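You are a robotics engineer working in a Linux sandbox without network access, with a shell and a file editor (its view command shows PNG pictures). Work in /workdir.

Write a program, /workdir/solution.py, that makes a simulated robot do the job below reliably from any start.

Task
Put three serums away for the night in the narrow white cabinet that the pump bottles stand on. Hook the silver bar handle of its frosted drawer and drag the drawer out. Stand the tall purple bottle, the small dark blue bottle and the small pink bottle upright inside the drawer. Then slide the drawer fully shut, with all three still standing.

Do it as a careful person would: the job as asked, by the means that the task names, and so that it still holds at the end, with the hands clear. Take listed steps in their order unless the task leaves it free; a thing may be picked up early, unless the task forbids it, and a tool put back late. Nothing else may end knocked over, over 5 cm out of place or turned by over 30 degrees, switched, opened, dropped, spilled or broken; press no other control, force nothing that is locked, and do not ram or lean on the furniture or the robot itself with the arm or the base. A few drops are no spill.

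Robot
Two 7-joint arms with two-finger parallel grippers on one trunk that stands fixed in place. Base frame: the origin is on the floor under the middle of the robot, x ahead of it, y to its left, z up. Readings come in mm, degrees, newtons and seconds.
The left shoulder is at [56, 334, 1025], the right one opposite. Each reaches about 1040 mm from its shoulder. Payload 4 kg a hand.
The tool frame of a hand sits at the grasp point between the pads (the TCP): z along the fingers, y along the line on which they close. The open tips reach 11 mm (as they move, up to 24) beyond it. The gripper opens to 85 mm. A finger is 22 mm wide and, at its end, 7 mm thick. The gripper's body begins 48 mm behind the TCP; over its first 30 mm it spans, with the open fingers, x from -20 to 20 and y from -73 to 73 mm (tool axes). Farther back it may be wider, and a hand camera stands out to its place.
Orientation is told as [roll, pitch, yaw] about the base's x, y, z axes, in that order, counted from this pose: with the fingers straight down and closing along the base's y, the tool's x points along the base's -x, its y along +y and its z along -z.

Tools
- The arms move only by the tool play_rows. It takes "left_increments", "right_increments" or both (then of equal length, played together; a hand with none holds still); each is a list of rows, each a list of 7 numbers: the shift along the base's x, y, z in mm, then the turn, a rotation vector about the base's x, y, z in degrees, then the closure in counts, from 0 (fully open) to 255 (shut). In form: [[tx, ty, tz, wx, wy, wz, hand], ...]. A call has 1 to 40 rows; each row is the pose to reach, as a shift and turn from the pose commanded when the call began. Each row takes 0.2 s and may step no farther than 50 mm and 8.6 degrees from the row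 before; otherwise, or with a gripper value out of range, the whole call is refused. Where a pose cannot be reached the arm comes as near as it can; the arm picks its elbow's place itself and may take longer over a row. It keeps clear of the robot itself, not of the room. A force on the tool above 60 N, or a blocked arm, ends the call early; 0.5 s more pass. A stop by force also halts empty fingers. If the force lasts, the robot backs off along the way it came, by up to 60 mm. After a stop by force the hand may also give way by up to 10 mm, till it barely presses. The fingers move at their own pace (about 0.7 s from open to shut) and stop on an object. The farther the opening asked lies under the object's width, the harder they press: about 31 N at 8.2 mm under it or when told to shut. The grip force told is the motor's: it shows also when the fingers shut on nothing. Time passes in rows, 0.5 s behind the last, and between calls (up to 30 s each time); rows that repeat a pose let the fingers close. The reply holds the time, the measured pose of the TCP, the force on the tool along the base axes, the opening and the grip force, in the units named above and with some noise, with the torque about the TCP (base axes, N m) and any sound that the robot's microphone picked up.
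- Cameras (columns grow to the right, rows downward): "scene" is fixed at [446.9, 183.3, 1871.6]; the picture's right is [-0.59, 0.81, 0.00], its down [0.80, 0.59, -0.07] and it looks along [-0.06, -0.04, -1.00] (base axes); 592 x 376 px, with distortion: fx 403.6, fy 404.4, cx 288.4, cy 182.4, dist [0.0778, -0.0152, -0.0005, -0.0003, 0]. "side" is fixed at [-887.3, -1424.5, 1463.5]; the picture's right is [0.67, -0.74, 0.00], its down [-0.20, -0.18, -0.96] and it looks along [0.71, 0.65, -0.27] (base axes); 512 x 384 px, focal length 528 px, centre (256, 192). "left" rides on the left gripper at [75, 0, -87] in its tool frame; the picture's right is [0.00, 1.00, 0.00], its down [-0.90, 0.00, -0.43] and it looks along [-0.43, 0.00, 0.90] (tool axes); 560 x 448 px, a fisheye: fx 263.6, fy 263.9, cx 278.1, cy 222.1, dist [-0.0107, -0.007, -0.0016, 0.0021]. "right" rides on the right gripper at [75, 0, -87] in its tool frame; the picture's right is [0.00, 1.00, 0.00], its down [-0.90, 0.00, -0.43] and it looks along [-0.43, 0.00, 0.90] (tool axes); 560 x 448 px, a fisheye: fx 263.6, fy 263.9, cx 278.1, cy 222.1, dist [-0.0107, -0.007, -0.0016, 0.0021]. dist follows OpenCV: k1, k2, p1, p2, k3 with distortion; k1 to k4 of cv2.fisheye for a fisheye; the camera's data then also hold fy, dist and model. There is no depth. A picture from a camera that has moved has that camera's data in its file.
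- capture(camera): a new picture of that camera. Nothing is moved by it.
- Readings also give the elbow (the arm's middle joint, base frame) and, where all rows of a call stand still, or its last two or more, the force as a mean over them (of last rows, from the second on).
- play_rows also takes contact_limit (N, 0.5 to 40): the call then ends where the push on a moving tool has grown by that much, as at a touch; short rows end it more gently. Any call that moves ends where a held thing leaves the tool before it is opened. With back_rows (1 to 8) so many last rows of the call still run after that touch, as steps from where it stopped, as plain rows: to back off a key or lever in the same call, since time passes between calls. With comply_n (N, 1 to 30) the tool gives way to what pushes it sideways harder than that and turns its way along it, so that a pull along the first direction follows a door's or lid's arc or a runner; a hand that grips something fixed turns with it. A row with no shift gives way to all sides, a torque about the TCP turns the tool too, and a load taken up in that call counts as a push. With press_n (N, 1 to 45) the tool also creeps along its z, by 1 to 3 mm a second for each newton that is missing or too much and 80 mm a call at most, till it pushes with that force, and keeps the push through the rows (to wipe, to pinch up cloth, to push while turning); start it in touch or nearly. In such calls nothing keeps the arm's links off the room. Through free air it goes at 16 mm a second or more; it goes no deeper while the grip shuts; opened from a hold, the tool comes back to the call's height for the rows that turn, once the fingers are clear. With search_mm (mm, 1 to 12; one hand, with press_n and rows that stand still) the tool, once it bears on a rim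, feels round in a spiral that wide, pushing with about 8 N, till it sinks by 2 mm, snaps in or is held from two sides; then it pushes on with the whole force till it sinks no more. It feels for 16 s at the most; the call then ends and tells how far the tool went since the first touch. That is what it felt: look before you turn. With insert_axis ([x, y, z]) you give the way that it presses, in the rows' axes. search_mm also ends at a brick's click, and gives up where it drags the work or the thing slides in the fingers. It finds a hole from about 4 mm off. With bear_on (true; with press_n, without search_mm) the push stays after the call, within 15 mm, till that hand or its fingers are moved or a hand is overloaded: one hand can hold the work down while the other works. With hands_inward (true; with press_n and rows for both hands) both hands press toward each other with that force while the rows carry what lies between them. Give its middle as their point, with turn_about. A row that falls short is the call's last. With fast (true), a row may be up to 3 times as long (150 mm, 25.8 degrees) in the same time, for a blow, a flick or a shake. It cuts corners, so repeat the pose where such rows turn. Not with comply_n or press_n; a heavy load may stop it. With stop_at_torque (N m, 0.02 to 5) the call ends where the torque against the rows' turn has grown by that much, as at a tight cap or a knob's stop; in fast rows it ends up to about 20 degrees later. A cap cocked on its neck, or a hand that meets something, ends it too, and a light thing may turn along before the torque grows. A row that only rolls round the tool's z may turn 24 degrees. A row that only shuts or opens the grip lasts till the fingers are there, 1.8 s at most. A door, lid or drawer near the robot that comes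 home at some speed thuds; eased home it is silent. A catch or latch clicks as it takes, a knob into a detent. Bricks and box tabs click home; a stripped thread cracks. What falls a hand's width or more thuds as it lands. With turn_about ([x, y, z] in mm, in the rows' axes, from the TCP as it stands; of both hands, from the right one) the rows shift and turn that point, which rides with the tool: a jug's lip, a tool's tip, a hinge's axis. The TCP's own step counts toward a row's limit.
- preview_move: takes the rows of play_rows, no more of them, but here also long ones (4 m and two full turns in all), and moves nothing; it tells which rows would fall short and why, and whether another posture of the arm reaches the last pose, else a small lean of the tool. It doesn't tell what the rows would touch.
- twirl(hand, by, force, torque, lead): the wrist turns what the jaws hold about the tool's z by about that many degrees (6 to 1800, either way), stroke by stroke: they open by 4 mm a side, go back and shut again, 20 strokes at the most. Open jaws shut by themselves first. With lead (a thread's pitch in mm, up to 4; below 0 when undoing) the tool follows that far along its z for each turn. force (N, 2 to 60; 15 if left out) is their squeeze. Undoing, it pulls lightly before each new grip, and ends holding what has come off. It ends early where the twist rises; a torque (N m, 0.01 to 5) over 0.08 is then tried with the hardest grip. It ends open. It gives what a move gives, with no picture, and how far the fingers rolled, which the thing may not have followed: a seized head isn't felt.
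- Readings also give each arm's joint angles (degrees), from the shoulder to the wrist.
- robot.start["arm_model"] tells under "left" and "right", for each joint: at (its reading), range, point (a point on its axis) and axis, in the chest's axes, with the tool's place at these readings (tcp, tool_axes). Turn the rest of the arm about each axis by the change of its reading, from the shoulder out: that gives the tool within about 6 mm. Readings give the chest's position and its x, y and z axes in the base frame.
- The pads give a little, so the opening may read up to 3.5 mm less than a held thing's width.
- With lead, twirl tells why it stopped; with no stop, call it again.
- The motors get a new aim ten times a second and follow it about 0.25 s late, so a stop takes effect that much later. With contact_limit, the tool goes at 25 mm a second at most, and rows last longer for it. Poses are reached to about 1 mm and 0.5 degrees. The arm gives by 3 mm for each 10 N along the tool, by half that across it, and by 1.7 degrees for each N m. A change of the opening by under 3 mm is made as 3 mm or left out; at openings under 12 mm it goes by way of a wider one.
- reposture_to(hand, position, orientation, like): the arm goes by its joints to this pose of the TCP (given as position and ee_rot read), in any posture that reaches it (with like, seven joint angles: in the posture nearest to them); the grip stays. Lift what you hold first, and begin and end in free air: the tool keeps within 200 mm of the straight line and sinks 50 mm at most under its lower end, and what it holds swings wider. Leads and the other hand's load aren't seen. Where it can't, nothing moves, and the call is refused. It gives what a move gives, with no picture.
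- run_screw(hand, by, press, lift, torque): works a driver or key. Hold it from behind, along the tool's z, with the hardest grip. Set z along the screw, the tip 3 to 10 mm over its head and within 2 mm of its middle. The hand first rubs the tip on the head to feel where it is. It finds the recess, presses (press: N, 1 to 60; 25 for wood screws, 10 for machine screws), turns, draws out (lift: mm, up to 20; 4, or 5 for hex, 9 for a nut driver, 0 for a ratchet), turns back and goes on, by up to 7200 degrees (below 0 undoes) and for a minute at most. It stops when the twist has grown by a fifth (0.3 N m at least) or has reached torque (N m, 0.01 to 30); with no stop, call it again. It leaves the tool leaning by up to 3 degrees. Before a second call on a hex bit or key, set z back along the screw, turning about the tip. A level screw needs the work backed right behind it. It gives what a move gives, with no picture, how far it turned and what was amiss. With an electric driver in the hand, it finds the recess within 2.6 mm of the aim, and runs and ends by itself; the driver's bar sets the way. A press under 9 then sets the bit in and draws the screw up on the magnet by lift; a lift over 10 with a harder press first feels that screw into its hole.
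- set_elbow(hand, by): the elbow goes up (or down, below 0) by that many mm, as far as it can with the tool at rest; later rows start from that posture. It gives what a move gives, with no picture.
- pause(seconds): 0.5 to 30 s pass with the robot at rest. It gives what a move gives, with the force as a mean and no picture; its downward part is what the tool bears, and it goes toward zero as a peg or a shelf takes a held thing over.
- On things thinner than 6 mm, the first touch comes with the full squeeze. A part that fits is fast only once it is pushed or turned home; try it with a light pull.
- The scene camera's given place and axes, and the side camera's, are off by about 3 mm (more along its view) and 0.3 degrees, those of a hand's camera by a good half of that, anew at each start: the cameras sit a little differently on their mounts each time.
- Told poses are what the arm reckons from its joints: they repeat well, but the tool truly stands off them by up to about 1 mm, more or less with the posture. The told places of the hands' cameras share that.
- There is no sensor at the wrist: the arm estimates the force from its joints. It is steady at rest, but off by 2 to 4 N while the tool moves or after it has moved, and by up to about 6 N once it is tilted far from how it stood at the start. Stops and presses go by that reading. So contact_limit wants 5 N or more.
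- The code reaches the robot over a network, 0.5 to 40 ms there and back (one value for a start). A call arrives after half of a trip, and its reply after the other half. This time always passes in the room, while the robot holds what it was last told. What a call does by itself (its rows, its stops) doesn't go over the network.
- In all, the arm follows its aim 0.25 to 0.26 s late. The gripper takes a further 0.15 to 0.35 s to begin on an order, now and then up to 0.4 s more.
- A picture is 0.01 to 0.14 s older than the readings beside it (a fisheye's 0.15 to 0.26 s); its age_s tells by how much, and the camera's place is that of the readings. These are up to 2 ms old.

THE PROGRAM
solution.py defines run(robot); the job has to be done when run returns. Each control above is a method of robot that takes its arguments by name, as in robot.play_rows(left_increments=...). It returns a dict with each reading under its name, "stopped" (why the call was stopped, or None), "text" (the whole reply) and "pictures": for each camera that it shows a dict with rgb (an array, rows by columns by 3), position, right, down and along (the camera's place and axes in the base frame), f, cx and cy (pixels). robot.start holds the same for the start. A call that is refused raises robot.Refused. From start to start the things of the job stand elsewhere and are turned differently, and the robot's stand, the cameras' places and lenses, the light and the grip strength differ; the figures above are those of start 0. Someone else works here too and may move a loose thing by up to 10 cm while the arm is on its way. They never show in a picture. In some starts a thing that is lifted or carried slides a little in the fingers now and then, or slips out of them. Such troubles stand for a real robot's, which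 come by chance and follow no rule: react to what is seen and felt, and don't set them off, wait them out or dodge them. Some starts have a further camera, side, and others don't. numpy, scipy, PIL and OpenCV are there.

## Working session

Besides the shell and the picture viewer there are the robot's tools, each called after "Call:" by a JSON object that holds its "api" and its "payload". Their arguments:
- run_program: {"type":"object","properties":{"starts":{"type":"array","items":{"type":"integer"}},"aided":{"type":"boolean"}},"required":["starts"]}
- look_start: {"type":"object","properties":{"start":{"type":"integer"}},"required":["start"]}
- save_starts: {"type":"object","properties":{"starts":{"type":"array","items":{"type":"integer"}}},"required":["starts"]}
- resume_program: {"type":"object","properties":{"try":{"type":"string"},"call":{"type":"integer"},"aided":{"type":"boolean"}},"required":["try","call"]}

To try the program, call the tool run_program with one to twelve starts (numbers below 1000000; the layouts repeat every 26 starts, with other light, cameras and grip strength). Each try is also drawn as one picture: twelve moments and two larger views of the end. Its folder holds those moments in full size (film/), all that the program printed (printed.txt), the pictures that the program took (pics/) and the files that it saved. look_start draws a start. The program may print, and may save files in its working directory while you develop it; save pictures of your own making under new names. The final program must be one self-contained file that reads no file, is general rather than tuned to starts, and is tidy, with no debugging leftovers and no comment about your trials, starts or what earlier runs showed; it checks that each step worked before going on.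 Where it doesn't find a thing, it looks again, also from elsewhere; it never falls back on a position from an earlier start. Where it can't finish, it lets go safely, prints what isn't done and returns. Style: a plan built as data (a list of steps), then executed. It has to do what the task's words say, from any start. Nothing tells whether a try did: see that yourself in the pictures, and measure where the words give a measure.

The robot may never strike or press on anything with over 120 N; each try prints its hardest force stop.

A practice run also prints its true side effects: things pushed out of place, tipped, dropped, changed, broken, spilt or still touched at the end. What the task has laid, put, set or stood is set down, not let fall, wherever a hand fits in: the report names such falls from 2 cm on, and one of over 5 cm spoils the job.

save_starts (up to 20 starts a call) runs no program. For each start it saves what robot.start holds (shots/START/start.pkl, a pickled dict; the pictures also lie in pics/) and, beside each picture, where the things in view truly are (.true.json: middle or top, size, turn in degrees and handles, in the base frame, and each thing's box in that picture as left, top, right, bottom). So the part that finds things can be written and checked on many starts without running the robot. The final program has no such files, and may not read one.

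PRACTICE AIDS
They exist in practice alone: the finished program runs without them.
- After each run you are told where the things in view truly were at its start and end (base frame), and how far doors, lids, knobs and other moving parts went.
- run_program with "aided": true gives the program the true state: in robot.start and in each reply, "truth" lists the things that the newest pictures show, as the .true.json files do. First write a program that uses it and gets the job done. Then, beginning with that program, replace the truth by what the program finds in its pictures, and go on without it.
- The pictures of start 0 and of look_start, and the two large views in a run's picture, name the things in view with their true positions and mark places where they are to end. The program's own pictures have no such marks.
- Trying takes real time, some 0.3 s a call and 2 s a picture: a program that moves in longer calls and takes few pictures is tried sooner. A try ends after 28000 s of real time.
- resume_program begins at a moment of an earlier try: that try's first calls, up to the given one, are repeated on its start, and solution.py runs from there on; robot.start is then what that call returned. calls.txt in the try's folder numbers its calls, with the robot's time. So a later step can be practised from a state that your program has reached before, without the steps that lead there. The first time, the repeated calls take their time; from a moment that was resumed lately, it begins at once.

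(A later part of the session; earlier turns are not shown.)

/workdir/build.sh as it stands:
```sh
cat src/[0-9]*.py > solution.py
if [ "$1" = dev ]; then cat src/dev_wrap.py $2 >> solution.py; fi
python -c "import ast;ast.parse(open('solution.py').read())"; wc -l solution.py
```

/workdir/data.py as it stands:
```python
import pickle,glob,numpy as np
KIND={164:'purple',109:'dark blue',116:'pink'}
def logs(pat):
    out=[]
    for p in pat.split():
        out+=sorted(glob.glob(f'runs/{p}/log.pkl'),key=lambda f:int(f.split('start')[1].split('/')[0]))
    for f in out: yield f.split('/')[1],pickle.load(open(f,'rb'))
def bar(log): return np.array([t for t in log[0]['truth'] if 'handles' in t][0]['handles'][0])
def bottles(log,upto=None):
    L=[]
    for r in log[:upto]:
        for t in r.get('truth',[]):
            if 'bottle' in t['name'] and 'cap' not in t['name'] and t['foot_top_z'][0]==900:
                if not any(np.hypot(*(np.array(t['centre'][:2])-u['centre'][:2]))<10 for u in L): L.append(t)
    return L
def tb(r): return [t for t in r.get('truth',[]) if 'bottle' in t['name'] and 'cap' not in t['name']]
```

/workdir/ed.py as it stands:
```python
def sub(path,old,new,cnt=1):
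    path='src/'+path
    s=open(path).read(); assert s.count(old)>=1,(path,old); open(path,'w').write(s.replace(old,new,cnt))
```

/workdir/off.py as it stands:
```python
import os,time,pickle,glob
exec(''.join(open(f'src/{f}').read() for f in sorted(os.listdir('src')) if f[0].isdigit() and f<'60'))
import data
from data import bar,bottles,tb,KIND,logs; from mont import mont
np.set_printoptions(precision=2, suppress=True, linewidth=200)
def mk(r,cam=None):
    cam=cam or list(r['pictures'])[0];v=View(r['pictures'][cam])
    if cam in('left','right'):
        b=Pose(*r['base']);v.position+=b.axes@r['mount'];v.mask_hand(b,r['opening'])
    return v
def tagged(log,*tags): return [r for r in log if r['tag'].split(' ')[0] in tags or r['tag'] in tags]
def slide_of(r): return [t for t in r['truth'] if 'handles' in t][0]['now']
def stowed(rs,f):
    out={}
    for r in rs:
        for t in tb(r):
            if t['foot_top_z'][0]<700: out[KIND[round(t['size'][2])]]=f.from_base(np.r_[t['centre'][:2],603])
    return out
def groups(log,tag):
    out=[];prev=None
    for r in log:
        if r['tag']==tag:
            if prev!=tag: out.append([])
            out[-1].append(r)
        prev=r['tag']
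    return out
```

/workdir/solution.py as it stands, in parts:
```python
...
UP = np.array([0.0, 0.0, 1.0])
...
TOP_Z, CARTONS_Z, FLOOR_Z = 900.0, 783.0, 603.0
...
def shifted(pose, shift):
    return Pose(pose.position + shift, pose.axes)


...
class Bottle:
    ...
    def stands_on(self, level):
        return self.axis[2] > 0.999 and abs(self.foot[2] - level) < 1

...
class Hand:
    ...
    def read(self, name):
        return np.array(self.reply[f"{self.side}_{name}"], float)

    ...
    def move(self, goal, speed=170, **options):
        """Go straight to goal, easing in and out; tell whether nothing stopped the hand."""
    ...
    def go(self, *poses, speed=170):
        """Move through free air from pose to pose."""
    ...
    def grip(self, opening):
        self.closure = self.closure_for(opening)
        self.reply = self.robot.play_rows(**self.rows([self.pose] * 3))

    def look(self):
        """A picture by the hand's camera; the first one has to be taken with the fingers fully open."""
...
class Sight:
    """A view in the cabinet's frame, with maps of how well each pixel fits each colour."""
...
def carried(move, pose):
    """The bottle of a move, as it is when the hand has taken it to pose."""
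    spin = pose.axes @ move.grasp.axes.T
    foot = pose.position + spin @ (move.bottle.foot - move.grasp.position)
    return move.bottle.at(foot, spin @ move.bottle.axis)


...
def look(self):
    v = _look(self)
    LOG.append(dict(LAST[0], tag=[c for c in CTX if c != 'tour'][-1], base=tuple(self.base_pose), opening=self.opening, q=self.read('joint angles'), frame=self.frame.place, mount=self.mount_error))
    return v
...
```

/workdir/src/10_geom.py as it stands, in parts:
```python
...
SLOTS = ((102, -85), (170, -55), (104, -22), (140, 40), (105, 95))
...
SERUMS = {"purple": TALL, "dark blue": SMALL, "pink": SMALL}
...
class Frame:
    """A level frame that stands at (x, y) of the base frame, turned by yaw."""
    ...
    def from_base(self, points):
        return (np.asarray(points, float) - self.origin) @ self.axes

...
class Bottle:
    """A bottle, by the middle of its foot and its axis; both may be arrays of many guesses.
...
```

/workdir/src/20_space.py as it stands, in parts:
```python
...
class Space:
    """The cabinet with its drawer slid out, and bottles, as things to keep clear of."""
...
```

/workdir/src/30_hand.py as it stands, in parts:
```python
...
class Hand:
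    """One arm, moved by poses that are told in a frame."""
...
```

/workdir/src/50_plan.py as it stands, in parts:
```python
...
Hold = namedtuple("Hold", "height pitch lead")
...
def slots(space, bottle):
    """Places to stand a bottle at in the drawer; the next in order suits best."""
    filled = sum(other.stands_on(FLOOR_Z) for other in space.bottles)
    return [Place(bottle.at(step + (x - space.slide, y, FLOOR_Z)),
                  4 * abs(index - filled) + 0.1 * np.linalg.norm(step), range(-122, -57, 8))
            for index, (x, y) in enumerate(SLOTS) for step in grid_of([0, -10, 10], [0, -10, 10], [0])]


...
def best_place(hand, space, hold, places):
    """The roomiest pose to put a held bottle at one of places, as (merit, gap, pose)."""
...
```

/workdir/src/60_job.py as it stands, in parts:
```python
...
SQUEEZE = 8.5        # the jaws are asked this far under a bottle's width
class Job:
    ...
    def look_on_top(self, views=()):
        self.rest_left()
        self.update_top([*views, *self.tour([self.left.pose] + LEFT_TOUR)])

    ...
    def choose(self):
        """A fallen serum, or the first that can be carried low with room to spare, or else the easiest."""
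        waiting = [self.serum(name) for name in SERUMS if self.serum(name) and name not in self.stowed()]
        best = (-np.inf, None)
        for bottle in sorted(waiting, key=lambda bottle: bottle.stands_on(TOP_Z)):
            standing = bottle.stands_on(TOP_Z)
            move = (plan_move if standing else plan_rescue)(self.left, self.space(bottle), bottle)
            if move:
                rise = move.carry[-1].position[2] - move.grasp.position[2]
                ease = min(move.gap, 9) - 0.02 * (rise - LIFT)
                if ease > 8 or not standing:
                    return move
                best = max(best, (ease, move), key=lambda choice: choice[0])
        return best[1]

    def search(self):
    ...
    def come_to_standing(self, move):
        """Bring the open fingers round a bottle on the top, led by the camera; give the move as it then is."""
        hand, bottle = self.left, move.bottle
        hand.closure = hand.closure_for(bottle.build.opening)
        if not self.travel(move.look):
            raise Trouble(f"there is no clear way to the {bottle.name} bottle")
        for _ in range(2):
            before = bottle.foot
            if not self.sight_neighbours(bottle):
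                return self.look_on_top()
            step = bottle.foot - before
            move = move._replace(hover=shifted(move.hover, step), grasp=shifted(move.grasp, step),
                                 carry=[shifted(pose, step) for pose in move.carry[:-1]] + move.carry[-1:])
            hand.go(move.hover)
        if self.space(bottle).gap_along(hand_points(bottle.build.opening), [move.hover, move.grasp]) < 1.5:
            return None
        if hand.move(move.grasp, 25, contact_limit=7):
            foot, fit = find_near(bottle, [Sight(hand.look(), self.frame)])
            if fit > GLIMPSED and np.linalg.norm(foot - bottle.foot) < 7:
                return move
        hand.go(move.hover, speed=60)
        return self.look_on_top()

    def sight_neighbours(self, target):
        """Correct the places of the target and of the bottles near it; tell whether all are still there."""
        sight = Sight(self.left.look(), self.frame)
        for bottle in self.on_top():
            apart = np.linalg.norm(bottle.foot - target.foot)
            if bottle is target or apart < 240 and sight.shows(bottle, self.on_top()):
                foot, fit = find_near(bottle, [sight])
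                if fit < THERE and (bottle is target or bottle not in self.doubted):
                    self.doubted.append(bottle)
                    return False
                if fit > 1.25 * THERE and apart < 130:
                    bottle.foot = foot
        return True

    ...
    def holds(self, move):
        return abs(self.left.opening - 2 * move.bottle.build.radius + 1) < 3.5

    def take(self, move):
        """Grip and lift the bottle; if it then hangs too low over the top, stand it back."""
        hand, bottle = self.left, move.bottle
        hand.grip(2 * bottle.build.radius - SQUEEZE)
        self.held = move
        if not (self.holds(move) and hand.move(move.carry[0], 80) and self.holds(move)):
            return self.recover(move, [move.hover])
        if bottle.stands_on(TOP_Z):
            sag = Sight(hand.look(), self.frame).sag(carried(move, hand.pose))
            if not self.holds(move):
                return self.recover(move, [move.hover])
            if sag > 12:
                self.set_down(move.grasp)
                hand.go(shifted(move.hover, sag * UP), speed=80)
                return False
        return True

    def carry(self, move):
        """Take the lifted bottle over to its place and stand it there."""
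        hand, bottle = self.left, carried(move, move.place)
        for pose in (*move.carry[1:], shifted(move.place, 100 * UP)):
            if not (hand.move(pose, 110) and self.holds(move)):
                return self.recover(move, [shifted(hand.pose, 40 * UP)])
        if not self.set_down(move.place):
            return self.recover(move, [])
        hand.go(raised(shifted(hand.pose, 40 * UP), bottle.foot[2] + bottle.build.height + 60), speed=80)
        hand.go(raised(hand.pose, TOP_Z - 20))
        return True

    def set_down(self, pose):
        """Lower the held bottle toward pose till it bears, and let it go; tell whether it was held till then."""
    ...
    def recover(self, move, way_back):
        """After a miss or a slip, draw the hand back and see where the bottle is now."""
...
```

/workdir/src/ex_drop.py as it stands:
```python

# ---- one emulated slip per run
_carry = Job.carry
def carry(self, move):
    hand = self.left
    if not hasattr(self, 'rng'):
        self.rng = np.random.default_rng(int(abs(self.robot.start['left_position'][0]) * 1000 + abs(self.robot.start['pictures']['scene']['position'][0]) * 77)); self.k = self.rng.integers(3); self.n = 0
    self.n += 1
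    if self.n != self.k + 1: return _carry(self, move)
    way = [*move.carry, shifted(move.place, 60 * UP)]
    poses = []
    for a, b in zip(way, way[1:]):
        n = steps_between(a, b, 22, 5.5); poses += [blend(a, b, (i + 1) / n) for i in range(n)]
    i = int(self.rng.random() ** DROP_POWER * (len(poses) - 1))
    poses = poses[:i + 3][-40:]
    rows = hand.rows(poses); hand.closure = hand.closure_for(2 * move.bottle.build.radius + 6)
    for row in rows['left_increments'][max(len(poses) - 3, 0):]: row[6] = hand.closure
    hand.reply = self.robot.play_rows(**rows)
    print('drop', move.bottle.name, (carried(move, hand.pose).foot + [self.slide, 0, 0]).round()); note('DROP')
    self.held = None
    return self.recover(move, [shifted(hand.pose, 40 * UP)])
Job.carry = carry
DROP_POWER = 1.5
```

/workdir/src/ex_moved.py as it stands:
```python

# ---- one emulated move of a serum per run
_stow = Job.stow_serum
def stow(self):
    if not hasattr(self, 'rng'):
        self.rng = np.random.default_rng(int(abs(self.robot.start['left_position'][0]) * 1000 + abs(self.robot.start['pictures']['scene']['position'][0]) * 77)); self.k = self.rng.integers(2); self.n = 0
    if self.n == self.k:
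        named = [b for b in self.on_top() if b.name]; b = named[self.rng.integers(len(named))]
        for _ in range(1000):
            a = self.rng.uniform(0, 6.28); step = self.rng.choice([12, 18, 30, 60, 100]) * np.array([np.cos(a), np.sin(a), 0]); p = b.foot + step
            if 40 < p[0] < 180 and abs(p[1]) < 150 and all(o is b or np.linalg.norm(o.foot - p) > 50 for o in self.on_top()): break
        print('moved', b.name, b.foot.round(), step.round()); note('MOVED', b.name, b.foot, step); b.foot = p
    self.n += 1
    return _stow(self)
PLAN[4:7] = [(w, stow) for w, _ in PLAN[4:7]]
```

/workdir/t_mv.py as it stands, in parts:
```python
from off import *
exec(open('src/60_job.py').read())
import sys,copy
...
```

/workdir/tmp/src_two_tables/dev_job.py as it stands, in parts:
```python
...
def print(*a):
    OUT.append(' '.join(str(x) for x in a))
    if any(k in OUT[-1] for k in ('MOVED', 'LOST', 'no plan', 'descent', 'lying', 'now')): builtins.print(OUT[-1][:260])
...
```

```bash
cd /workdir && python - <<'E'
from ed import sub
sub('60_job.py','''            if not self.sight_neighbours(bottle):
                return self.look_on_top()
''','''            if not self.sight_neighbours(bottle):
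                self.look_on_top()
                return None
''')
sub('60_job.py','''        hand.go(move.hover, speed=60)
        return self.look_on_top()
''','''        hand.go(move.hover, speed=60)
        self.look_on_top()
        return None
''')
sub('60_job.py','''            return move
        return self.recover(move, [move.hover])
''','''            return move
        self.recover(move, [move.hover])
        return None
''')
sub('60_job.py','''        """Grip and lift the bottle; if it then hangs too low over the top, stand it back."""
        hand, bottle = self.left, move.bottle
        hand.grip(2 * bottle.build.radius - SQUEEZE)
        self.held = move
        if not (self.holds(move) and hand.move(move.carry[0], 80) and self.holds(move)):
            return self.recover(move, [move.hover])
        if bottle.stands_on(TOP_Z):
            sag = Sight(hand.look(), self.frame).sag(carried(move, hand.pose))
            if not self.holds(move):
                return self.recover(move, [move.hover])
            if sag > 12:
                self.set_down(move.grasp)
                hand.go(shifted(move.hover, sag * UP), speed=80)
                return False
        return True
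''','''        """Grip and lift the bottle, and tell whether it is held well; one that has slid is stood back."""
        hand, bottle, sag = self.left, move.bottle, 0.0
        hand.grip(2 * bottle.build.radius - SQUEEZE)
        self.held = move
        lifted = self.holds(move) and hand.move(move.carry[0], 80) and self.holds(move)
        if lifted and bottle.stands_on(TOP_Z):
            sag = Sight(hand.look(), self.frame).sag(carried(move, hand.pose))
        if not (lifted and self.holds(move)):
            self.recover(move, [move.hover])
            return False
        if sag > 12:
            self.set_down(move.grasp)
            hand.go(shifted(move.hover, sag * UP), speed=80)
            return False
        return True
''')
sub('60_job.py','''        """Take the lifted bottle over to its place and stand it there."""''','''        """Take the lifted bottle over to its place and put it there; tell whether it was held all the way."""''')
sub('60_job.py','''                return self.recover(move, [shifted(hand.pose, 40 * UP)])
        if not self.set_down(move.place):
            return self.recover(move, [])
''','''                self.recover(move, [shifted(hand.pose, 40 * UP)])
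                return False
        if not self.set_down(move.place):
            self.recover(move, [])
            return False
''')
sub('60_job.py','''        """Correct the places of the target and of the bottles near it; tell whether all are still there."""''','''        """Tell whether the target and the bottles round it are still there, and correct the nearest places."""''')
sub('60_job.py','''        """Bring the open fingers round a bottle on the top, led by the camera; give the move as it then is."""''','''        """Lead the open fingers round a bottle on the top by the camera; give the move as it then is, if any."""''')
E
sh build.sh; python -m pyflakes solution.py 2>&1 | head; python -m pycodestyle --max-line-length=120 solution.py 2>&1 | head; awk 'length>120{print FILENAME": "FNR": "length}' solution.py
python - <<'E'
import ast,re,collections
s=open('solution.py').read(); t=ast.parse(s)
names=set()
for n in ast.walk(t):
    if isinstance(n,(ast.FunctionDef,ast.ClassDef)): names.add(n.name)
    if isinstance(n,ast.Name) and isinstance(n.ctx,ast.Store): names.add(n.id)
    if isinstance(n,ast.Attribute) and isinstance(n.ctx,ast.Store): names.add(n.attr)
    if isinstance(n,ast.alias): names.add(n.asname or n.name)
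print([x for x in names if len(re.findall(r'\b'+x+r'\b',s))<2])
for f in ast.walk(t):
    if isinstance(f,ast.FunctionDef):
        st={n.id for n in ast.walk(f) if isinstance(n,ast.Name) and isinstance(n.ctx,ast.Store)}|{a.arg for a in f.args.args}
        ld={n.id for n in ast.walk(f) if isinstance(n,ast.Name) and isinstance(n.ctx,ast.Load)}
        if st-ld-{'_','self'}: print(f.name,st-ld)
E
grep -n -i -E "truth|start [0-9]|trial|debug|pickle|open\(" solution.py
```

```text
1292 solution.py
python3.13: No module named pyflakes
python3.13: No module named pycodestyle
['run']
survey {'mask'}
```

```bash
cd /workdir && sh build.sh dev src/ex_moved.py
```

```text
1389 solution.py
```

Call:
{"api": "run_program", "payload": {"starts": [127,131], "aided": true}}

```text
start 127: the program ran to its end; ended at 346 s after 199 calls; force stops 0; side effects: none; picture: runs/028_start127/film.png
truly, at the start (base frame, mm): serum cabinet drawer middle [935.0, 137.0, 647.0], slid to 0.0 (shut 0.0, open 330.0); serum bottle middle [974.0, 37.0, 982.0], turned -50.0 degrees; serum bottle middle [891.0, 85.0, 955.0], turned -135.0 degrees; serum bottle middle [851.0, 110.0, 958.0], turned 53.0 degrees
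truly, at the end (base frame, mm): serum cabinet drawer middle [935.0, 137.0, 647.0], slid to 0.0 (shut 0.0, open 330.0); serum bottle middle [883.0, 55.0, 685.0], turned -101.0 degrees; serum bottle middle [952.0, 80.0, 658.0], turned -155.0 degrees; serum bottle middle [925.0, 10.0, 661.0], turned 14.0 degrees; serum bottle cap middle [883.0, 55.0, 754.0], turned -101.0 degrees; serum bottle cap middle [952.0, 80.0, 703.0], turned -155.0 degrees; hydra serum box middle [958.0, 202.0, 693.0], turned -47.0 degrees; calm serum box middle [1001.0, 160.0, 693.0], turned -43.0 degrees; firming serum box middle [915.0, 243.0, 693.0], turned -42.0 degrees; daily toner box middle [1042.0, 116.0, 693.0], turned -46.0 degrees; serum bottle middle [930.0, 179.0, 959.0], turned -55.0 degrees; hydra serum box middle [1017.0, 261.0, 693.0], turned -47.0 degrees; calm serum box middle [1060.0, 219.0, 693.0], turned -48.0 degrees; firming serum box middle [976.0, 305.0, 693.0], turned -45.0 degrees; daily toner box middle [1103.0, 178.0, 693.0], turned -47.0 degrees; serum bottle cap middle [926.0, 259.0, 1016.0], turned -53.0 degrees
truly, parts that move: serum cabinet drawer slides from 0 (shut) to 330 (open) mm: 0 at the start, 0 to 321.6 on the way, 0 at the end; backrest release lever turns from 0 (shut) to 25 (open) degrees: -0 at the start, -0 to -0 on the way, -0 at the end
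moved dark blue [131.  -7. 900.] [ 14. -11.   0.]
look_on_top  [2.6s]
The three serums stand in the drawer, and it is shut.

start 131: the program ran to its end; ended at 322 s after 196 calls; force stops 0; side effects: none; picture: runs/028_start131/film.png
truly, at the start (base frame, mm): serum cabinet drawer middle [829.0, 172.0, 647.0], slid to 0.0 (shut 0.0, open 330.0); serum bottle middle [672.0, 165.0, 982.0], turned 176.0 degrees; serum bottle middle [793.0, 129.0, 955.0], turned -135.0 degrees; serum bottle middle [789.0, 69.0, 958.0], turned 48.0 degrees; serum bottle cap middle [672.0, 165.0, 1051.0], turned 176.0 degrees; serum bottle cap middle [793.0, 129.0, 1000.0], turned -135.0 degrees; serum bottle cap middle [829.0, 303.0, 1016.0], turned -53.0 degrees; serum bottle middle [832.0, 223.0, 959.0], turned -55.0 degrees
truly, at the end (base frame, mm): serum cabinet drawer middle [829.0, 172.0, 647.0], slid to -0.0 (shut 0.0, open 330.0); serum bottle middle [820.0, 43.0, 685.0], turned 131.0 degrees; serum bottle middle [847.0, 112.0, 658.0], turned -152.0 degrees; serum bottle middle [776.0, 91.0, 661.0], turned -1.0 degrees; serum bottle cap middle [820.0, 43.0, 754.0], turned 131.0 degrees; serum bottle cap middle [847.0, 112.0, 703.0], turned -152.0 degrees; hydra serum box middle [852.0, 237.0, 693.0], turned -48.0 degrees; calm serum box middle [895.0, 195.0, 693.0], turned -43.0 degrees; serum bottle cap middle [829.0, 303.0, 1016.0], turned -53.0 degrees; firming serum box middle [809.0, 279.0, 693.0], turned -42.0 degrees; daily toner box middle [936.0, 151.0, 693.0], turned -46.0 degrees; serum bottle middle [829.0, 303.0, 963.0], turned -53.0 degrees; cleanser bottle cap middle [916.0, 376.0, 1053.0], turned -41.0 degrees; serum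 bottle middle [832.0, 223.0, 959.0], turned -55.0 degrees; hydra serum box middle [911.0, 296.0, 693.0], turned -47.0 degrees; calm serum box middle [954.0, 254.0, 693.0], turned -48.0 degrees
truly, parts that move: serum cabinet drawer slides from 0 (shut) to 330 (open) mm: 0 at the start, 0 to 321.8 on the way, -0 at the end; backrest release lever turns from 0 (shut) to 25 (open) degrees: -0 at the start, -0 to -0 on the way, -0 at the end
moved pink [100. -44. 900.] [ -8. -16.   0.]
look_on_top  [2.9s]
The three serums stand in the drawer, and it is shut.
```

```bash
cd /workdir && sh build.sh dev src/ex_drop.py && sed -i 's/^DROP_POWER = 1.5/DROP_POWER = 0.45/' solution.py && tail -1 solution.py
```

```text
1397 solution.py
DROP_POWER = 0.45
```

Call:
{"api": "run_program", "payload": {"starts": [133,134,135,136,137,138], "aided": true}}

```text
start 133: the program ran to its end; ended at 295 s after 163 calls; force stops 0; side effects: serum was dropped, not set down; serum bottle was let fall 14 cm into its place; picture: runs/029_start133/film.png
truly, at the start (base frame, mm): serum cabinet drawer middle [900.0, 172.0, 647.0], slid to 0.0 (shut 0.0, open 330.0); serum bottle middle [876.0, -18.0, 982.0], turned -150.0 degrees; serum bottle middle [866.0, 131.0, 955.0], turned -135.0 degrees; serum bottle middle [752.0, 163.0, 958.0], turned 79.0 degrees
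truly, at the end (base frame, mm): serum cabinet drawer middle [900.0, 172.0, 647.0], slid to 0.0 (shut 0.0, open 330.0); serum bottle middle [891.0, 47.0, 685.0], turned 172.0 degrees; serum bottle middle [919.0, 117.0, 658.0], turned 163.0 degrees; serum bottle middle [849.0, 92.0, 661.0], turned 24.0 degrees; serum bottle cap middle [891.0, 47.0, 754.0], turned 172.0 degrees; serum bottle cap middle [919.0, 117.0, 703.0], turned 163.0 degrees; hydra serum box middle [922.0, 238.0, 693.0], turned -47.0 degrees; calm serum box middle [965.0, 195.0, 693.0], turned -43.0 degrees; firming serum box middle [880.0, 279.0, 693.0], turned -42.0 degrees; daily toner box middle [1007.0, 151.0, 693.0], turned -46.0 degrees; serum bottle cap middle [902.0, 305.0, 1016.0], turned -53.0 degrees; serum bottle middle [905.0, 225.0, 959.0], turned -55.0 degrees; hydra serum box middle [982.0, 296.0, 693.0], turned -47.0 degrees; calm serum box middle [1024.0, 255.0, 693.0], turned -48.0 degrees; daily toner box middle [1067.0, 214.0, 693.0], turned -47.0 degrees; firming serum box middle [941.0, 340.0, 693.0], turned -45.0 degrees
truly, parts that move: serum cabinet drawer slides from 0 (shut) to 330 (open) mm: 0 at the start, 0 to 320.5 on the way, 0 at the end; backrest release lever turns from 0 (shut) to 25 (open) degrees: -0 at the start, -0 to -0 on the way, -0 at the end
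drop dark blue [170. -55. 748.]
recover dark blue  [1.8s]
The three serums stand in the drawer, and it is shut.

start 134: the program ran to its end; ended at 344 s after 181 calls; force stops 0; side effects: serum tipped; picture: runs/029_start134/film.png
truly, at the start (base frame, mm): serum cabinet drawer middle [900.0, 172.0, 647.0], slid to 0.0 (shut 0.0, open 330.0); serum bottle middle [738.0, 205.0, 982.0], turned 67.0 degrees; serum bottle middle [836.0, 101.0, 955.0], turned -135.0 degrees; serum bottle middle [868.0, 41.0, 958.0], turned 128.0 degrees; serum bottle cap middle [738.0, 205.0, 1051.0], turned 67.0 degrees
truly, at the end (base frame, mm): serum cabinet drawer middle [672.0, -56.0, 647.0], slid to 322.4 (shut 0.0, open 330.0); serum bottle middle [662.0, -183.0, 685.0], turned 16.0 degrees; serum cabinet drawer inside top [703.0, -26.0, 603.0], turned -45.0 degrees; serum bottle middle [690.0, -116.0, 658.0], turned -142.0 degrees; serum bottle middle [589.0, -48.0, 617.0], turned 75.0 degrees; serum bottle cap middle [690.0, -116.0, 703.0], turned -142.0 degrees; hydra serum box middle [694.0, 10.0, 693.0], turned -47.0 degrees; firming serum box middle [652.0, 51.0, 693.0], turned -42.0 degrees; serum bottle cap middle [662.0, -183.0, 754.0], turned 16.0 degrees; calm serum box middle [738.0, -33.0, 693.0], turned -43.0 degrees; daily toner box middle [779.0, -77.0, 693.0], turned -46.0 degrees; hydra serum box middle [754.0, 68.0, 693.0], turned -47.0 degrees; firming serum box middle [713.0, 112.0, 693.0], turned -45.0 degrees; calm serum box middle [797.0, 27.0, 693.0], turned -48.0 degrees; daily toner box middle [839.0, -14.0, 693.0], turned -47.0 degrees; serum bottle middle [875.0, 195.0, 959.0], turned -55.0 degrees
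truly, parts that move: serum cabinet drawer slides from 0 (shut) to 330 (open) mm: 0 at the start, 0 to 322.4 on the way, 322.4 at the end; backrest release lever turns from 0 (shut) to 25 (open) degrees: -0 at the start, -0 to -0 on the way, -0 at the end
drop pink [104. -22. 875.]
recover pink  [2.1s]
come_to_fallen pink True q[17, 86, -57, 53, 67, 65, 130] [0.1s]
Stopped: it found no way there; nothing moved. Not done: stand the third serum in the drawer; slide the drawer shut; take the hand off the bar.

start 135: the program ran to its end; ended at 839 s after 518 calls; force stops 0; side effects: serum was dropped, not set down; serum bottle was let fall 36 cm into its place; picture: runs/029_start135/film.png
truly, at the start (base frame, mm): serum cabinet drawer middle [829.0, 172.0, 647.0], slid to 0.0 (shut 0.0, open 330.0); serum bottle middle [807.0, 60.0, 982.0], turned -175.0 degrees; serum bottle middle [718.0, 54.0, 955.0], turned -135.0 degrees; serum bottle middle [701.0, 197.0, 958.0], turned -39.0 degrees; serum bottle cap middle [718.0, 54.0, 1000.0], turned -135.0 degrees; serum bottle cap middle [754.0, 228.0, 1016.0], turned -53.0 degrees; serum bottle middle [757.0, 148.0, 959.0], turned -55.0 degrees; serum bottle middle [754.0, 228.0, 963.0], turned -53.0 degrees; serum bottle cap middle [807.0, 60.0, 1051.0], turned -175.0 degrees; serum bottle middle [816.0, 177.0, 965.0], turned -57.0 degrees; cleanser bottle cap middle [841.0, 301.0, 1053.0], turned -41.0 degrees; serum bottle middle [845.0, 130.0, 966.0], turned -41.0 degrees
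truly, at the end (base frame, mm): serum cabinet drawer middle [600.0, -57.0, 647.0], slid to 323.9 (shut 0.0, open 330.0); serum bottle middle [631.0, -145.0, 685.0], turned 176.0 degrees; serum cabinet drawer inside top [631.0, -27.0, 603.0], turned -45.0 degrees; serum bottle middle [549.0, -139.0, 658.0], turned 180.0 degrees; serum bottle middle [802.0, -23.0, 958.0], turned 171.0 degrees; serum bottle cap middle [549.0, -139.0, 703.0], turned 180.0 degrees; serum bottle cap middle [631.0, -145.0, 754.0], turned 176.0 degrees; serum bottle cap middle [754.0, 228.0, 1016.0], turned -53.0 degrees; cleanser bottle cap middle [841.0, 301.0, 1053.0], turned -41.0 degrees; hydra serum box middle [623.0, 8.0, 693.0], turned -47.0 degrees; calm serum box middle [666.0, -34.0, 693.0], turned -43.0 degrees; daily toner box middle [707.0, -78.0, 693.0], turned -46.0 degrees; firming serum box middle [580.0, 50.0, 693.0], turned -42.0 degrees; serum bottle cap middle [879.0, 345.0, 1048.0], turned -50.0 degrees; serum bottle middle [754.0, 228.0, 963.0], turned -53.0 degrees; cleanser bottle middle [841.0, 301.0, 984.0], turned -41.0 degrees
truly, parts that move: serum cabinet drawer slides from 0 (shut) to 330 (open) mm: 0 at the start, 0 to 324.2 on the way, 323.9 at the end; backrest release lever turns from 0 (shut) to 25 (open) degrees: -0 at the start, -0 to -0 on the way, -0 at the end
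drop purple [146. -83. 960.]
recover purple  [1.9s]
look_on_top  [2.5s]
look_on_top  [2.6s]
look_on_top  [2.8s]
look_on_top  [2.7s]
look_on_top  [2.8s]
look_on_top  [2.6s]
look_on_top  [2.6s]
look_on_top  [2.9s]
Stopped: no further serum came to stand in the drawer. Not done: stand the third serum in the drawer; slide the drawer shut; take the hand off the bar.

start 136: the program ran to its end; ended at 470 s after 252 calls; force stops 0; side effects: serum was dropped, not set down; serum bottle was let fall 10 cm into its place; picture: runs/029_start136/film.png
truly, at the start (base frame, mm): serum cabinet drawer middle [900.0, 172.0, 647.0], slid to 0.0 (shut 0.0, open 330.0); serum bottle middle [846.0, 3.0, 982.0], turned -114.0 degrees; serum bottle middle [864.0, 129.0, 955.0], turned -135.0 degrees; serum bottle middle [938.0, 2.0, 958.0], turned 106.0 degrees
truly, at the end (base frame, mm): serum cabinet drawer middle [900.0, 172.0, 647.0], slid to -0.0 (shut 0.0, open 330.0); serum bottle middle [890.0, 47.0, 685.0], turned -153.0 degrees; serum bottle middle [915.0, 115.0, 658.0], turned -158.0 degrees; serum bottle middle [847.0, 94.0, 661.0], turned -62.0 degrees; serum bottle cap middle [890.0, 47.0, 754.0], turned -153.0 degrees; serum bottle cap middle [915.0, 115.0, 703.0], turned -158.0 degrees; hydra serum box middle [922.0, 238.0, 693.0], turned -47.0 degrees; calm serum box middle [965.0, 195.0, 693.0], turned -43.0 degrees; firming serum box middle [880.0, 279.0, 693.0], turned -42.0 degrees; daily toner box middle [1007.0, 151.0, 693.0], turned -46.0 degrees; serum bottle cap middle [899.0, 303.0, 1016.0], turned -53.0 degrees; serum bottle middle [903.0, 223.0, 959.0], turned -55.0 degrees; hydra serum box middle [982.0, 296.0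, 693.0], turned -47.0 degrees; calm serum box middle [1024.0, 255.0, 693.0], turned -48.0 degrees; firming serum box middle [941.0, 340.0, 693.0], turned -45.0 degrees; daily toner box middle [1067.0, 214.0, 693.0], turned -47.0 degrees
truly, parts that move: serum cabinet drawer slides from 0 (shut) to 330 (open) mm: 0 at the start, 0 to 321.5 on the way, -0 at the end; backrest release lever turns from 0 (shut) to 25 (open) degrees: -0 at the start, -0 to -0 on the way, -0 at the end
drop pink [104. -23. 664.]
recover pink  [1.8s]
come_to_fallen pink True q[45, 80, 29, 43, -34, 62, -120] [0.1s]
look_on_top  [2.7s]
The three serums stand in the drawer, and it is shut.

start 137: the program ran to its end; ended at 553 s after 310 calls; force stops 0; side effects: serum tipped; serum was dropped, not set down; serum bottle was let fall 8 cm into its place; picture: runs/029_start137/film.png
truly, at the start (base frame, mm): serum cabinet drawer middle [865.0, 207.0, 647.0], slid to 0.0 (shut 0.0, open 330.0); serum bottle middle [652.0, 212.0, 982.0], turned -71.0 degrees; serum bottle middle [729.0, 162.0, 955.0], turned -135.0 degrees; serum bottle middle [815.0, 131.0, 958.0], turned 55.0 degrees; serum bottle cap middle [652.0, 212.0, 1051.0], turned -71.0 degrees; serum bottle cap middle [729.0, 162.0, 1000.0], turned -135.0 degrees; serum bottle cap middle [764.0, 336.0, 1016.0], turned -53.0 degrees; serum bottle middle [768.0, 256.0, 959.0], turned -55.0 degrees; serum bottle middle [764.0, 336.0, 963.0], turned -53.0 degrees
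truly, at the end (base frame, mm): serum cabinet drawer middle [636.0, -21.0, 647.0], slid to 323.1 (shut 0.0, open 330.0); serum bottle middle [628.0, -147.0, 685.0], turned -113.0 degrees; serum cabinet drawer inside top [667.0, 9.0, 603.0], turned -45.0 degrees; serum bottle middle [653.0, -77.0, 658.0], turned -161.0 degrees; serum bottle middle [651.0, 189.0, 915.0], turned 130.0 degrees; serum bottle cap middle [628.0, -147.0, 754.0], turned -113.0 degrees; serum bottle cap middle [653.0, -77.0, 703.0], turned -161.0 degrees; serum bottle cap middle [764.0, 336.0, 1016.0], turned -53.0 degrees; cleanser bottle cap middle [852.0, 410.0, 1053.0], turned -41.0 degrees; serum bottle middle [764.0, 336.0, 963.0], turned -53.0 degrees; hydra serum box middle [659.0, 44.0, 693.0], turned -47.0 degrees; calm serum box middle [702.0, 2.0, 693.0], turned -43.0 degrees; firming serum box middle [616.0, 86.0, 693.0], turned -42.0 degrees; daily toner box middle [743.0, -42.0, 693.0], turned -46.0 degrees; serum bottle middle [768.0, 256.0, 959.0], turned -55.0 degrees; serum bottle middle [827.0, 285.0, 965.0], turned -57.0 degrees
truly, parts that move: serum cabinet drawer slides from 0 (shut) to 330 (open) mm: 0 at the start, 0 to 323.4 on the way, 323.1 at the end; backrest release lever turns from 0 (shut) to 25 (open) degrees: -0 at the start, -0 to -0 on the way, -0 at the end
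drop pink [104. -22. 684.]
recover pink  [1.9s]
come_to_fallen pink True q[0, 86, -46, 82, 22, 4, 58] [0.1s]
look_on_top  [5.2s]
come_to_fallen pink True q[15, 57, 6, 36, 0, 85, 122] [0.1s]
look_on_top  [5.5s]
recover pink  [7.5s]
look_on_top  [5.4s]
Stopped: the pink bottle is not in sight. Not done: stand the third serum in the drawer; slide the drawer shut; take the hand off the bar.

start 138: the program ran to its end; ended at 344 s after 199 calls; force stops 0; side effects: serum was dropped, not set down; serum bottle was let fall 15 cm into its place; picture: runs/029_start138/film.png
truly, at the start (base frame, mm): serum cabinet drawer middle [900.0, 172.0, 647.0], slid to 0.0 (shut 0.0, open 330.0); serum bottle middle [866.0, 57.0, 982.0], turned -38.0 degrees; serum bottle middle [860.0, 124.0, 955.0], turned -135.0 degrees; serum bottle middle [786.0, 216.0, 958.0], turned -15.0 degrees
truly, at the end (base frame, mm): serum cabinet drawer middle [900.0, 172.0, 647.0], slid to 0.0 (shut 0.0, open 330.0); serum bottle middle [892.0, 44.0, 685.0], turned -121.0 degrees; serum bottle middle [918.0, 113.0, 658.0], turned 179.0 degrees; serum bottle middle [848.0, 90.0, 661.0], turned -74.0 degrees; serum bottle cap middle [892.0, 44.0, 754.0], turned -121.0 degrees; serum bottle cap middle [918.0, 113.0, 703.0], turned 179.0 degrees; hydra serum box middle [922.0, 237.0, 693.0], turned -48.0 degrees; calm serum box middle [965.0, 195.0, 693.0], turned -43.0 degrees; firming serum box middle [880.0, 279.0, 693.0], turned -42.0 degrees; daily toner box middle [1007.0, 151.0, 693.0], turned -46.0 degrees; serum bottle cap middle [894.0, 298.0, 1016.0], turned -53.0 degrees; serum bottle middle [899.0, 218.0, 959.0], turned -55.0 degrees; hydra serum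 box middle [982.0, 296.0, 693.0], turned -47.0 degrees; calm serum box middle [1025.0, 254.0, 693.0], turned -48.0 degrees; daily toner box middle [1067.0, 213.0, 693.0], turned -47.0 degrees; firming serum box middle [941.0, 340.0, 693.0], turned -45.0 degrees
truly, parts that move: serum cabinet drawer slides from 0 (shut) to 330 (open) mm: 0 at the start, 0 to 321.6 on the way, 0 at the end; backrest release lever turns from 0 (shut) to 25 (open) degrees: -0 at the start, -0 to -0 on the way, -0 at the end
drop purple [102. -84. 727.]
recover purple  [1.9s]
look_on_top  [2.7s]
The three serums stand in the drawer, and it is shut.
```

```bash
cd /workdir && for s in 135; do echo == $s; grep -A62 DROP runs/029_start$s/out.txt | grep -v "stop set_down" | cut -c1-170; done; for s in 134 137; do echo == $s; grep -A45 DROP runs/029_start$s/out.txt | grep -v "stop set_down" | cut -c1-170; done
```

```text
== 135
DROP
   locate purple [-159.6  -83.4  603. ] tilt 0 F 0.83
look_in_drawer ['purple'] [1.8s]
recover purple  [1.9s]
choose dark blue [ 39.7  -5.4 900. ]  gap 13 h 53 yaw -68 pitch 35 away [ 0.  0. 60.] place [106.  -17.5 655.5] p35 [3.2s]
   near dark blue [0.3 0.9 0. ] 1.60
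   near dark blue [ 0.3 -1.   0. ] 1.16
   near dark blue [-0.6  0.8  0. ] 1.22
come_to_standing dark blue True q[-4, 44, -42, 102, 130, 26, -112] [0.5s]
sag dark blue 1.0 [0.0s]
take dark blue True w29.1 [0.1s]
set_down [ 0.4  0.3 -0. ] [0.0s]
carry dark blue True q[-6, 66, -65, 103, 131, 16, -70] [0.1s]
   near purple [-2.2  0.2  0. ] 1.22
   near dark blue [2.  0.9 0. ] 1.03
look_in_drawer ['dark blue', 'purple'] [0.5s]
choose pink [128.8 107.7 900. ]  gap 23 h 53 yaw -33 pitch 35 away [-92.   60.3  60. ] place [ 361.4 -116.8  952.5] p35 [5.0s]
   near pink [-2.   0.5  0. ] 1.82
   near pink [ 1.1 -1.   0. ] 1.11
   near pink [-0.8  0.9  0. ] 1.18
come_to_standing pink True q[-12, 52, -63, 106, 115, 70, -114] [0.5s]
sag pink 1.0 [0.0s]
take pink True w29.1 [0.1s]
set_down [ 0.7  0.1 -0.2] [0.0s]
carry pink True q[17, 58, -62, 53, 101, 71, -77] [0.0s]
update_top 5 views 16 bottles unseen [] frame [686.7  29.7  45. ] [2.2s]
look_on_top  [2.5s]
choose pink [  46.2 -118.8  900. ]  gap 31 h 53 yaw -71 pitch 35 away [ 0.  0. 60.] place [ 361.4 -116.8  952.5] p35 [4.7s]
   near pink [ 0.5 -0.2  0. ] 1.65
   near pink [ 0.  -1.2  0. ] 1.05
   near pink [-0.2  0.6  0. ] 1.31
come_to_standing pink True q[15, 49, -18, 77, 94, 9, -84] [0.4s]
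sag pink 1.0 [0.0s]
take pink True w29.1 [0.1s]
set_down [ 0.3  0.4 -0.1] [0.0s]
carry pink True q[30, 48, -18, 54, 67, 52, -74] [0.0s]
update_top 5 views 16 bottles unseen [] frame [686.7  29.7  45. ] [2.3s]
look_on_top  [2.6s]
choose pink [  44.9 -118.3  900. ]  gap 31 h 53 yaw -71 pitch 35 away [ 0.  0. 60.] place [ 361.4 -116.8  952.5] p35 [5.2s]
   near pink [ 0.9 -0.5  0. ] 1.77
   near pink [ 0.  -0.8  0. ] 1.08
   near pink [-0.4  0.8  0. ] 1.44
come_to_standing pink True q[16, 49, -18, 78, 98, 9, -88] [0.4s]
sag pink 1.0 [0.0s]
take pink True w29.1 [0.1s]
set_down [-0.7  0.1  0.3] [0.0s]
carry pink True q[31, 48, -16, 54, 65, 51, -74] [0.0s]
update_top 5 views 16 bottles unseen [] frame [686.7  29.7  45. ] [2.5s]
look_on_top  [2.8s]
choose pink [  43.5 -118.2  900. ]  gap 31 h 53 yaw -71 pitch 35 away [ 0.  0. 60.] place [ 361.4 -116.8  952.5] p35 [5.1s]
   near pink [ 0.9 -0.5  0. ] 1.84
   near pink [ 0.1 -1.1  0. ] 1.13
   near pink [-0.4  0.9  0. ] 1.33
come_to_standing pink True q[17, 48, -16, 78, 92, 8, -84] [0.4s]
sag pink -2.0 [0.0s]
take pink True w28.8 [0.1s]
set_down [-0.3  0.2 -1.6] [0.0s]
carry pink True q[31, 48, -17, 54, 65, 52, -73] [0.1s]
== 134
DROP
   near purple [0.2 2.5 0. ] 1.30
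   near dark blue [-0.4 -0.3  0. ] 1.12
   locate pink [-145.5   10.9  618. ] tilt 90 F 0.67
look_in_drawer ['dark blue', 'purple'] [2.0s]
recover pink  [2.1s]
choose pink [-145.5   10.9  618. ] [-0.5  0.9  0. ] gap 12 h 49 yaw -60 pitch 88 away [  0.   0. 130.] place [ 355.8 -110.9  949.2] p2 [3.2s]
swing [-2, 39, -82, 91, 40, 84, 113] [0.0s]
come_to_fallen pink True q[17, 86, -57, 53, 67, 65, 130] [0.1s]
take pink True w29.2 [0.0s]
set_down [-0.3 -0.3  3.6] [0.0s]
== 137
DROP
   near purple [ 0.9 -2.5  0. ] 1.13
   near dark blue [ 0.1 -0.3  0. ] 1.32
   locate pink [-210.1   -8.2  618. ] tilt 90 F 0.55
look_in_drawer ['dark blue', 'purple'] [1.8s]
recover pink  [1.9s]
choose pink [-210.1   -8.2  618. ] [-0.6 -0.8  0. ] gap 1 h 17 yaw -124 pitch 45 away [ 31.2  46.  212.9] place [359.7  80.  926.9] p45 [2.5s]
swing [-4, 20, -65, 100, -2, 30, 29] [0.0s]
come_to_fallen pink True q[0, 86, -46, 82, 22, 4, 58] [0.1s]
take pink True w29.2 [0.0s]
swing [-109, -12, -143, 100, 41, 68, -96] [0.0s]
set_down [0.5 0.  1.8] [0.0s]
carry pink True q[-133, -43, -146, 56, 20, 70, -73] [0.1s]
   near pink [0.1 2.9 0. ] 0.18
   locate pink [ 23.3  80.9 915. ] tilt 90 F 0.61
update_top 5 views 16 bottles unseen [] frame [721.6  68.1  44.8] [4.8s]
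look_on_top  [5.2s]
choose pink [ 23.3  80.9 915. ] [1. 0. 0.] gap 12 h 66 yaw 0 pitch 85 away [-29.6  45.9 118. ] place [125.   58.  632.3] p85 [5.3s]
swing [45, 9, 0, 101, 5, 70, 89] [0.0s]
come_to_fallen pink True q[15, 57, 6, 36, 0, 85, 122] [0.1s]
take pink True w28.8 [0.0s]
   stop carry pink stopped in row 7 (left hand): the held thing left the tool; the commanded pose is now the measured one
   near purple [ 0.7 -2.5  0. ] 1.13
   near dark blue [-0.2 -0.2  0. ] 1.27
   locate pink [-206.6 -129.9  606.6] tilt 14 F 0.22
look_in_drawer ['dark blue', 'purple'] [1.9s]
   locate pink [-21.8 136.7 915. ] tilt 90 F 0.21
update_top 5 views 15 bottles unseen ['pink'] frame [721.6  68.1  44.8] [5.2s]
look_on_top  [5.5s]
recover pink  [7.5s]
carry pink False q[37, 42, -31, 68, 87, 85, -104] [7.5s]
choose NONE [0.0s]
   locate pink [-23.8 137.1 915. ] tilt 88 F 0.23
update_top 5 views 15 bottles unseen ['pink'] frame [721.6  68.1  44.8] [5.1s]
look_on_top  [5.4s]
   near purple [ 0.5 -2.2  0. ] 1.11
   near dark blue [-0.6  0.3  0. ] 1.25
   locate pink [-211.3  -78.5  608.8] tilt 23 F 0.24
look_in_drawer ['dark blue', 'purple'] [1.9s]
choose NONE [0.0s]
```

```bash
cd /workdir && cat t_plan2.py | head -50; cat > t_slot.py <<'E'
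from off import *
import sys
from multiprocessing import Pool
class H:
    WRIST_BACK,REACH=Hand.WRIST_BACK,Hand.REACH
    stretch,reaches=Hand.stretch,Hand.reaches
    def __init__(s,f): s.shoulder=f.from_base([56,334,1025])
def one(seed):
    rng=np.random.default_rng(seed); f=Frame(*[(721,67,45),(793,-3,45),(687,30,45),(758,30,45)][seed%4]); h=H(f)
    names=list(rng.permutation(list(SERUMS))); B=[Bottle(names[0],SERUMS[names[0]],[SLOTS[0][0]-321,SLOTS[0][1],603])]
    while 1:
        p=np.array([rng.uniform(70,215)-321,rng.uniform(-105,60),603])
        if np.linalg.norm(p-B[0].foot)>38: break
    B.append(Bottle(names[1],SERUMS[names[1]],p)); sp=Space(321,B); b=Bottle(names[2],SERUMS[names[2]],[45,0,900])
    r=max((best_place(h,sp,Hold(b.build.shoulder-l,p_,6),slots(sp,b)) for l in(18,0) for p_ in (40,30)),key=lambda r:r[0])
    return r[1],(p+[321,0,0])[:2].round(),names,None if r[2] is None else (r[2].position+[321,0,0]).round()
if __name__=='__main__':
    if len(sys.argv)>1: SLOTS=eval(sys.argv[1])
    R=Pool(2).map(one,range(60)); g=np.array([r[0] for r in R]); print('none',(g<=0).sum(),'<6',(g<6).sum(),'<10',(g<10).sum())
    for r in R:
        if r[0]<6: print(r)
E
time python t_slot.py | sed 's/array//g; s/np.str_//g' | cut -c1-150; python t_slot.py '((102,-85),(170,-55),(104,-22),(170,-10),(135,20),(170,35),(104,35),(185,-90))' | sed 's/array//g; s/np.str_//g' | cut -c1-150
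```

```text
from t_resc import *
from multiprocessing import Pool
exec(open('src/60_job.py').read())
FH.can_follow=lambda s,p: max(s.stretch(x) for x in p)<=722
def one(d):
    log=pickle.load(open(d+'/log.pkl','rb')); f=Frame(*log[7]['frame']); B=[]
    for r in log[:7]:
        for t in r['truth']:
            if 'bottle' in t['name'] and 'cap' not in t['name']:
                foot=f.from_base(np.r_[t['centre'][:2],900]); n=KIND.get(round(t['size'][2]))
                if all(np.linalg.norm(o.foot-foot)>10 for o in B): B.append(Bottle(n,SERUMS[n] if n else Build(t['size'][0]/2,t['size'][2]+9),foot))
    j=Job.__new__(Job); j.left=FH(f); j.bottles=B; j.slide=321; out=d[5:]
    for k in range(3):
        t=time.time(); m=j.choose()
        if not m: return out+' NONE'
        c=carried(m,m.place); j.note(c.name,c)
        out+=f" | {c.name[:4]} g{m.gap:.0f} h{m.grasp.position[2]-900:.0f} p{-np.degrees(np.arcsin(m.grasp.axes[2,2])):.0f} r{m.carry[-1].position[2]-m.grasp.position[2]:.0f} @{c.foot[0]+321:.0f},{c.foot[1]:.0f} {time.time()-t:.0f}s"
    return out
if __name__=='__main__':
    for o in Pool(2).map(one,sorted(glob.glob('runs/02[34]_start*'))): print(o)
none 7 <6 12 <10 24
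(0, ([188.,  46.]), [('pink'), ('purple'), ('dark blue')], None)
(0, ([113.,  29.]), [('pink'), ('purple'), ('dark blue')], None)
(0, ([144.,  56.]), [('purple'), ('dark blue'), ('pink')], None)
(np.float64(5.22763729168906), ([158.,  12.]), [('dark blue'), ('purple'), ('pink')], ([150.,  55., 674.]))
(np.float64(5.052502974782285), ([117.,  49.]), [('purple'), ('pink'), ('dark blue')], ([160., -60., 674.]))
(0, ([156.,  24.]), [('purple'), ('dark blue'), ('pink')], None)
(np.float64(5.145747265831816), ([168., -27.]), [('dark blue'), ('purple'), ('pink')], ([105.,  -7., 674.]))
(np.float64(3.254294101606544), ([128.,  42.]), [('purple'), ('dark blue'), ('pink')], ([170., -60., 674.]))
(0, ([171.,  50.]), [('dark blue'), ('purple'), ('pink')], None)
(0, ([129.,  55.]), [('dark blue'), ('purple'), ('pink')], None)
(np.float64(4.566037735849065), ([118.,  49.]), [('purple'), ('pink'), ('dark blue')], ([170., -60., 656.]))
(0, ([138.,  34.]), [('purple'), ('pink'), ('dark blue')], None)
none 7 <6 12 <10 24
(0, ([188.,  46.]), [('pink'), ('purple'), ('dark blue')], None)
(0, ([113.,  29.]), [('pink'), ('purple'), ('dark blue')], None)
(0, ([144.,  56.]), [('purple'), ('dark blue'), ('pink')], None)
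(np.float64(5.22763729168906), ([158.,  12.]), [('dark blue'), ('purple'), ('pink')], ([150.,  55., 674.]))
(np.float64(5.052502974782285), ([117.,  49.]), [('purple'), ('pink'), ('dark blue')], ([160., -60., 674.]))
(0, ([156.,  24.]), [('purple'), ('dark blue'), ('pink')], None)
(np.float64(5.145747265831816), ([168., -27.]), [('dark blue'), ('purple'), ('pink')], ([105.,  -7., 674.]))
(np.float64(3.254294101606544), ([128.,  42.]), [('purple'), ('dark blue'), ('pink')], ([170., -60., 674.]))
(0, ([171.,  50.]), [('dark blue'), ('purple'), ('pink')], None)
(0, ([129.,  55.]), [('dark blue'), ('purple'), ('pink')], None)
(np.float64(4.566037735849065), ([118.,  49.]), [('purple'), ('pink'), ('dark blue')], ([170., -60., 656.]))
(0, ([138.,  34.]), [('purple'), ('pink'), ('dark blue')], None)
real	0m25.951s
user	0m42.725s
sys	0m0.213s
```

```bash
cd /workdir && sed -i 's/if len(sys.argv)>1: SLOTS=eval(sys.argv\[1\])/import off\n    if len(sys.argv)>1: off.SLOTS=eval(sys.argv[1])/' t_slot.py && for S in '((102,-85),(170,-55),(104,-22),(170,-10),(135,20),(170,35),(104,35),(185,-90))' '((102,-85),(170,-55),(104,-22),(165,-5),(140,40),(195,-90),(75,-30))' ; do python t_slot.py "$S" | sed 's/array//g; s/np.str_//g; s/np.float64//g' | cut -c1-130; done
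```

```text
none 14 <6 20 <10 23
(0, ([188.,  46.]), [('pink'), ('purple'), ('dark blue')], None)
(0, ([113.,  29.]), [('pink'), ('purple'), ('dark blue')], None)
(0, ([144.,  56.]), [('purple'), ('dark blue'), ('pink')], None)
(0, ([112.,  -5.]), [('pink'), ('purple'), ('dark blue')], None)
(0, ([142.,  -6.]), [('dark blue'), ('purple'), ('pink')], None)
(0, ([122.,  11.]), [('pink'), ('purple'), ('dark blue')], None)
(0, ([120.,  -2.]), [('dark blue'), ('purple'), ('pink')], None)
((4.818000793129084), ([146., -37.]), [('purple'), ('dark blue'), ('pink')], ([ 96.,  -7., 673.]))
(0, ([158.,  12.]), [('dark blue'), ('purple'), ('pink')], None)
((5.052502974782285), ([117.,  49.]), [('purple'), ('pink'), ('dark blue')], ([160., -60., 674.]))
(0, ([143., -19.]), [('pink'), ('purple'), ('dark blue')], None)
(0, ([156.,  24.]), [('purple'), ('dark blue'), ('pink')], None)
((5.145747265831816), ([168., -27.]), [('dark blue'), ('purple'), ('pink')], ([105.,  -7., 674.]))
((3.254294101606544), ([128.,  42.]), [('purple'), ('dark blue'), ('pink')], ([170., -60., 674.]))
(0, ([171.,  50.]), [('dark blue'), ('purple'), ('pink')], None)
(0, ([129.,  55.]), [('dark blue'), ('purple'), ('pink')], None)
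((3.480705058648205), ([110.,  -2.]), [('purple'), ('dark blue'), ('pink')], ([170.,   5., 674.]))
(0, ([156., -20.]), [('pink'), ('purple'), ('dark blue')], None)
((4.566037735849065), ([118.,  49.]), [('purple'), ('pink'), ('dark blue')], ([170., -60., 656.]))
(0, ([138.,  34.]), [('purple'), ('pink'), ('dark blue')], None)
none 7 <6 13 <10 23
(0, ([188.,  46.]), [('pink'), ('purple'), ('dark blue')], None)
(0, ([113.,  29.]), [('pink'), ('purple'), ('dark blue')], None)
(0, ([144.,  56.]), [('purple'), ('dark blue'), ('pink')], None)
((4.818000793129084), ([146., -37.]), [('purple'), ('dark blue'), ('pink')], ([ 96.,  -7., 673.]))
((5.22763729168906), ([158.,  12.]), [('dark blue'), ('purple'), ('pink')], ([150.,  55., 674.]))
((5.052502974782285), ([117.,  49.]), [('purple'), ('pink'), ('dark blue')], ([160., -60., 674.]))
(0, ([156.,  24.]), [('purple'), ('dark blue'), ('pink')], None)
((5.145747265831816), ([168., -27.]), [('dark blue'), ('purple'), ('pink')], ([105.,  -7., 674.]))
((3.254294101606544), ([128.,  42.]), [('purple'), ('dark blue'), ('pink')], ([170., -60., 674.]))
(0, ([171.,  50.]), [('dark blue'), ('purple'), ('pink')], None)
(0, ([129.,  55.]), [('dark blue'), ('purple'), ('pink')], None)
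((4.566037735849065), ([118.,  49.]), [('purple'), ('pink'), ('dark blue')], ([170., -60., 656.]))
(0, ([138.,  34.]), [('purple'), ('pink'), ('dark blue')], None)
```

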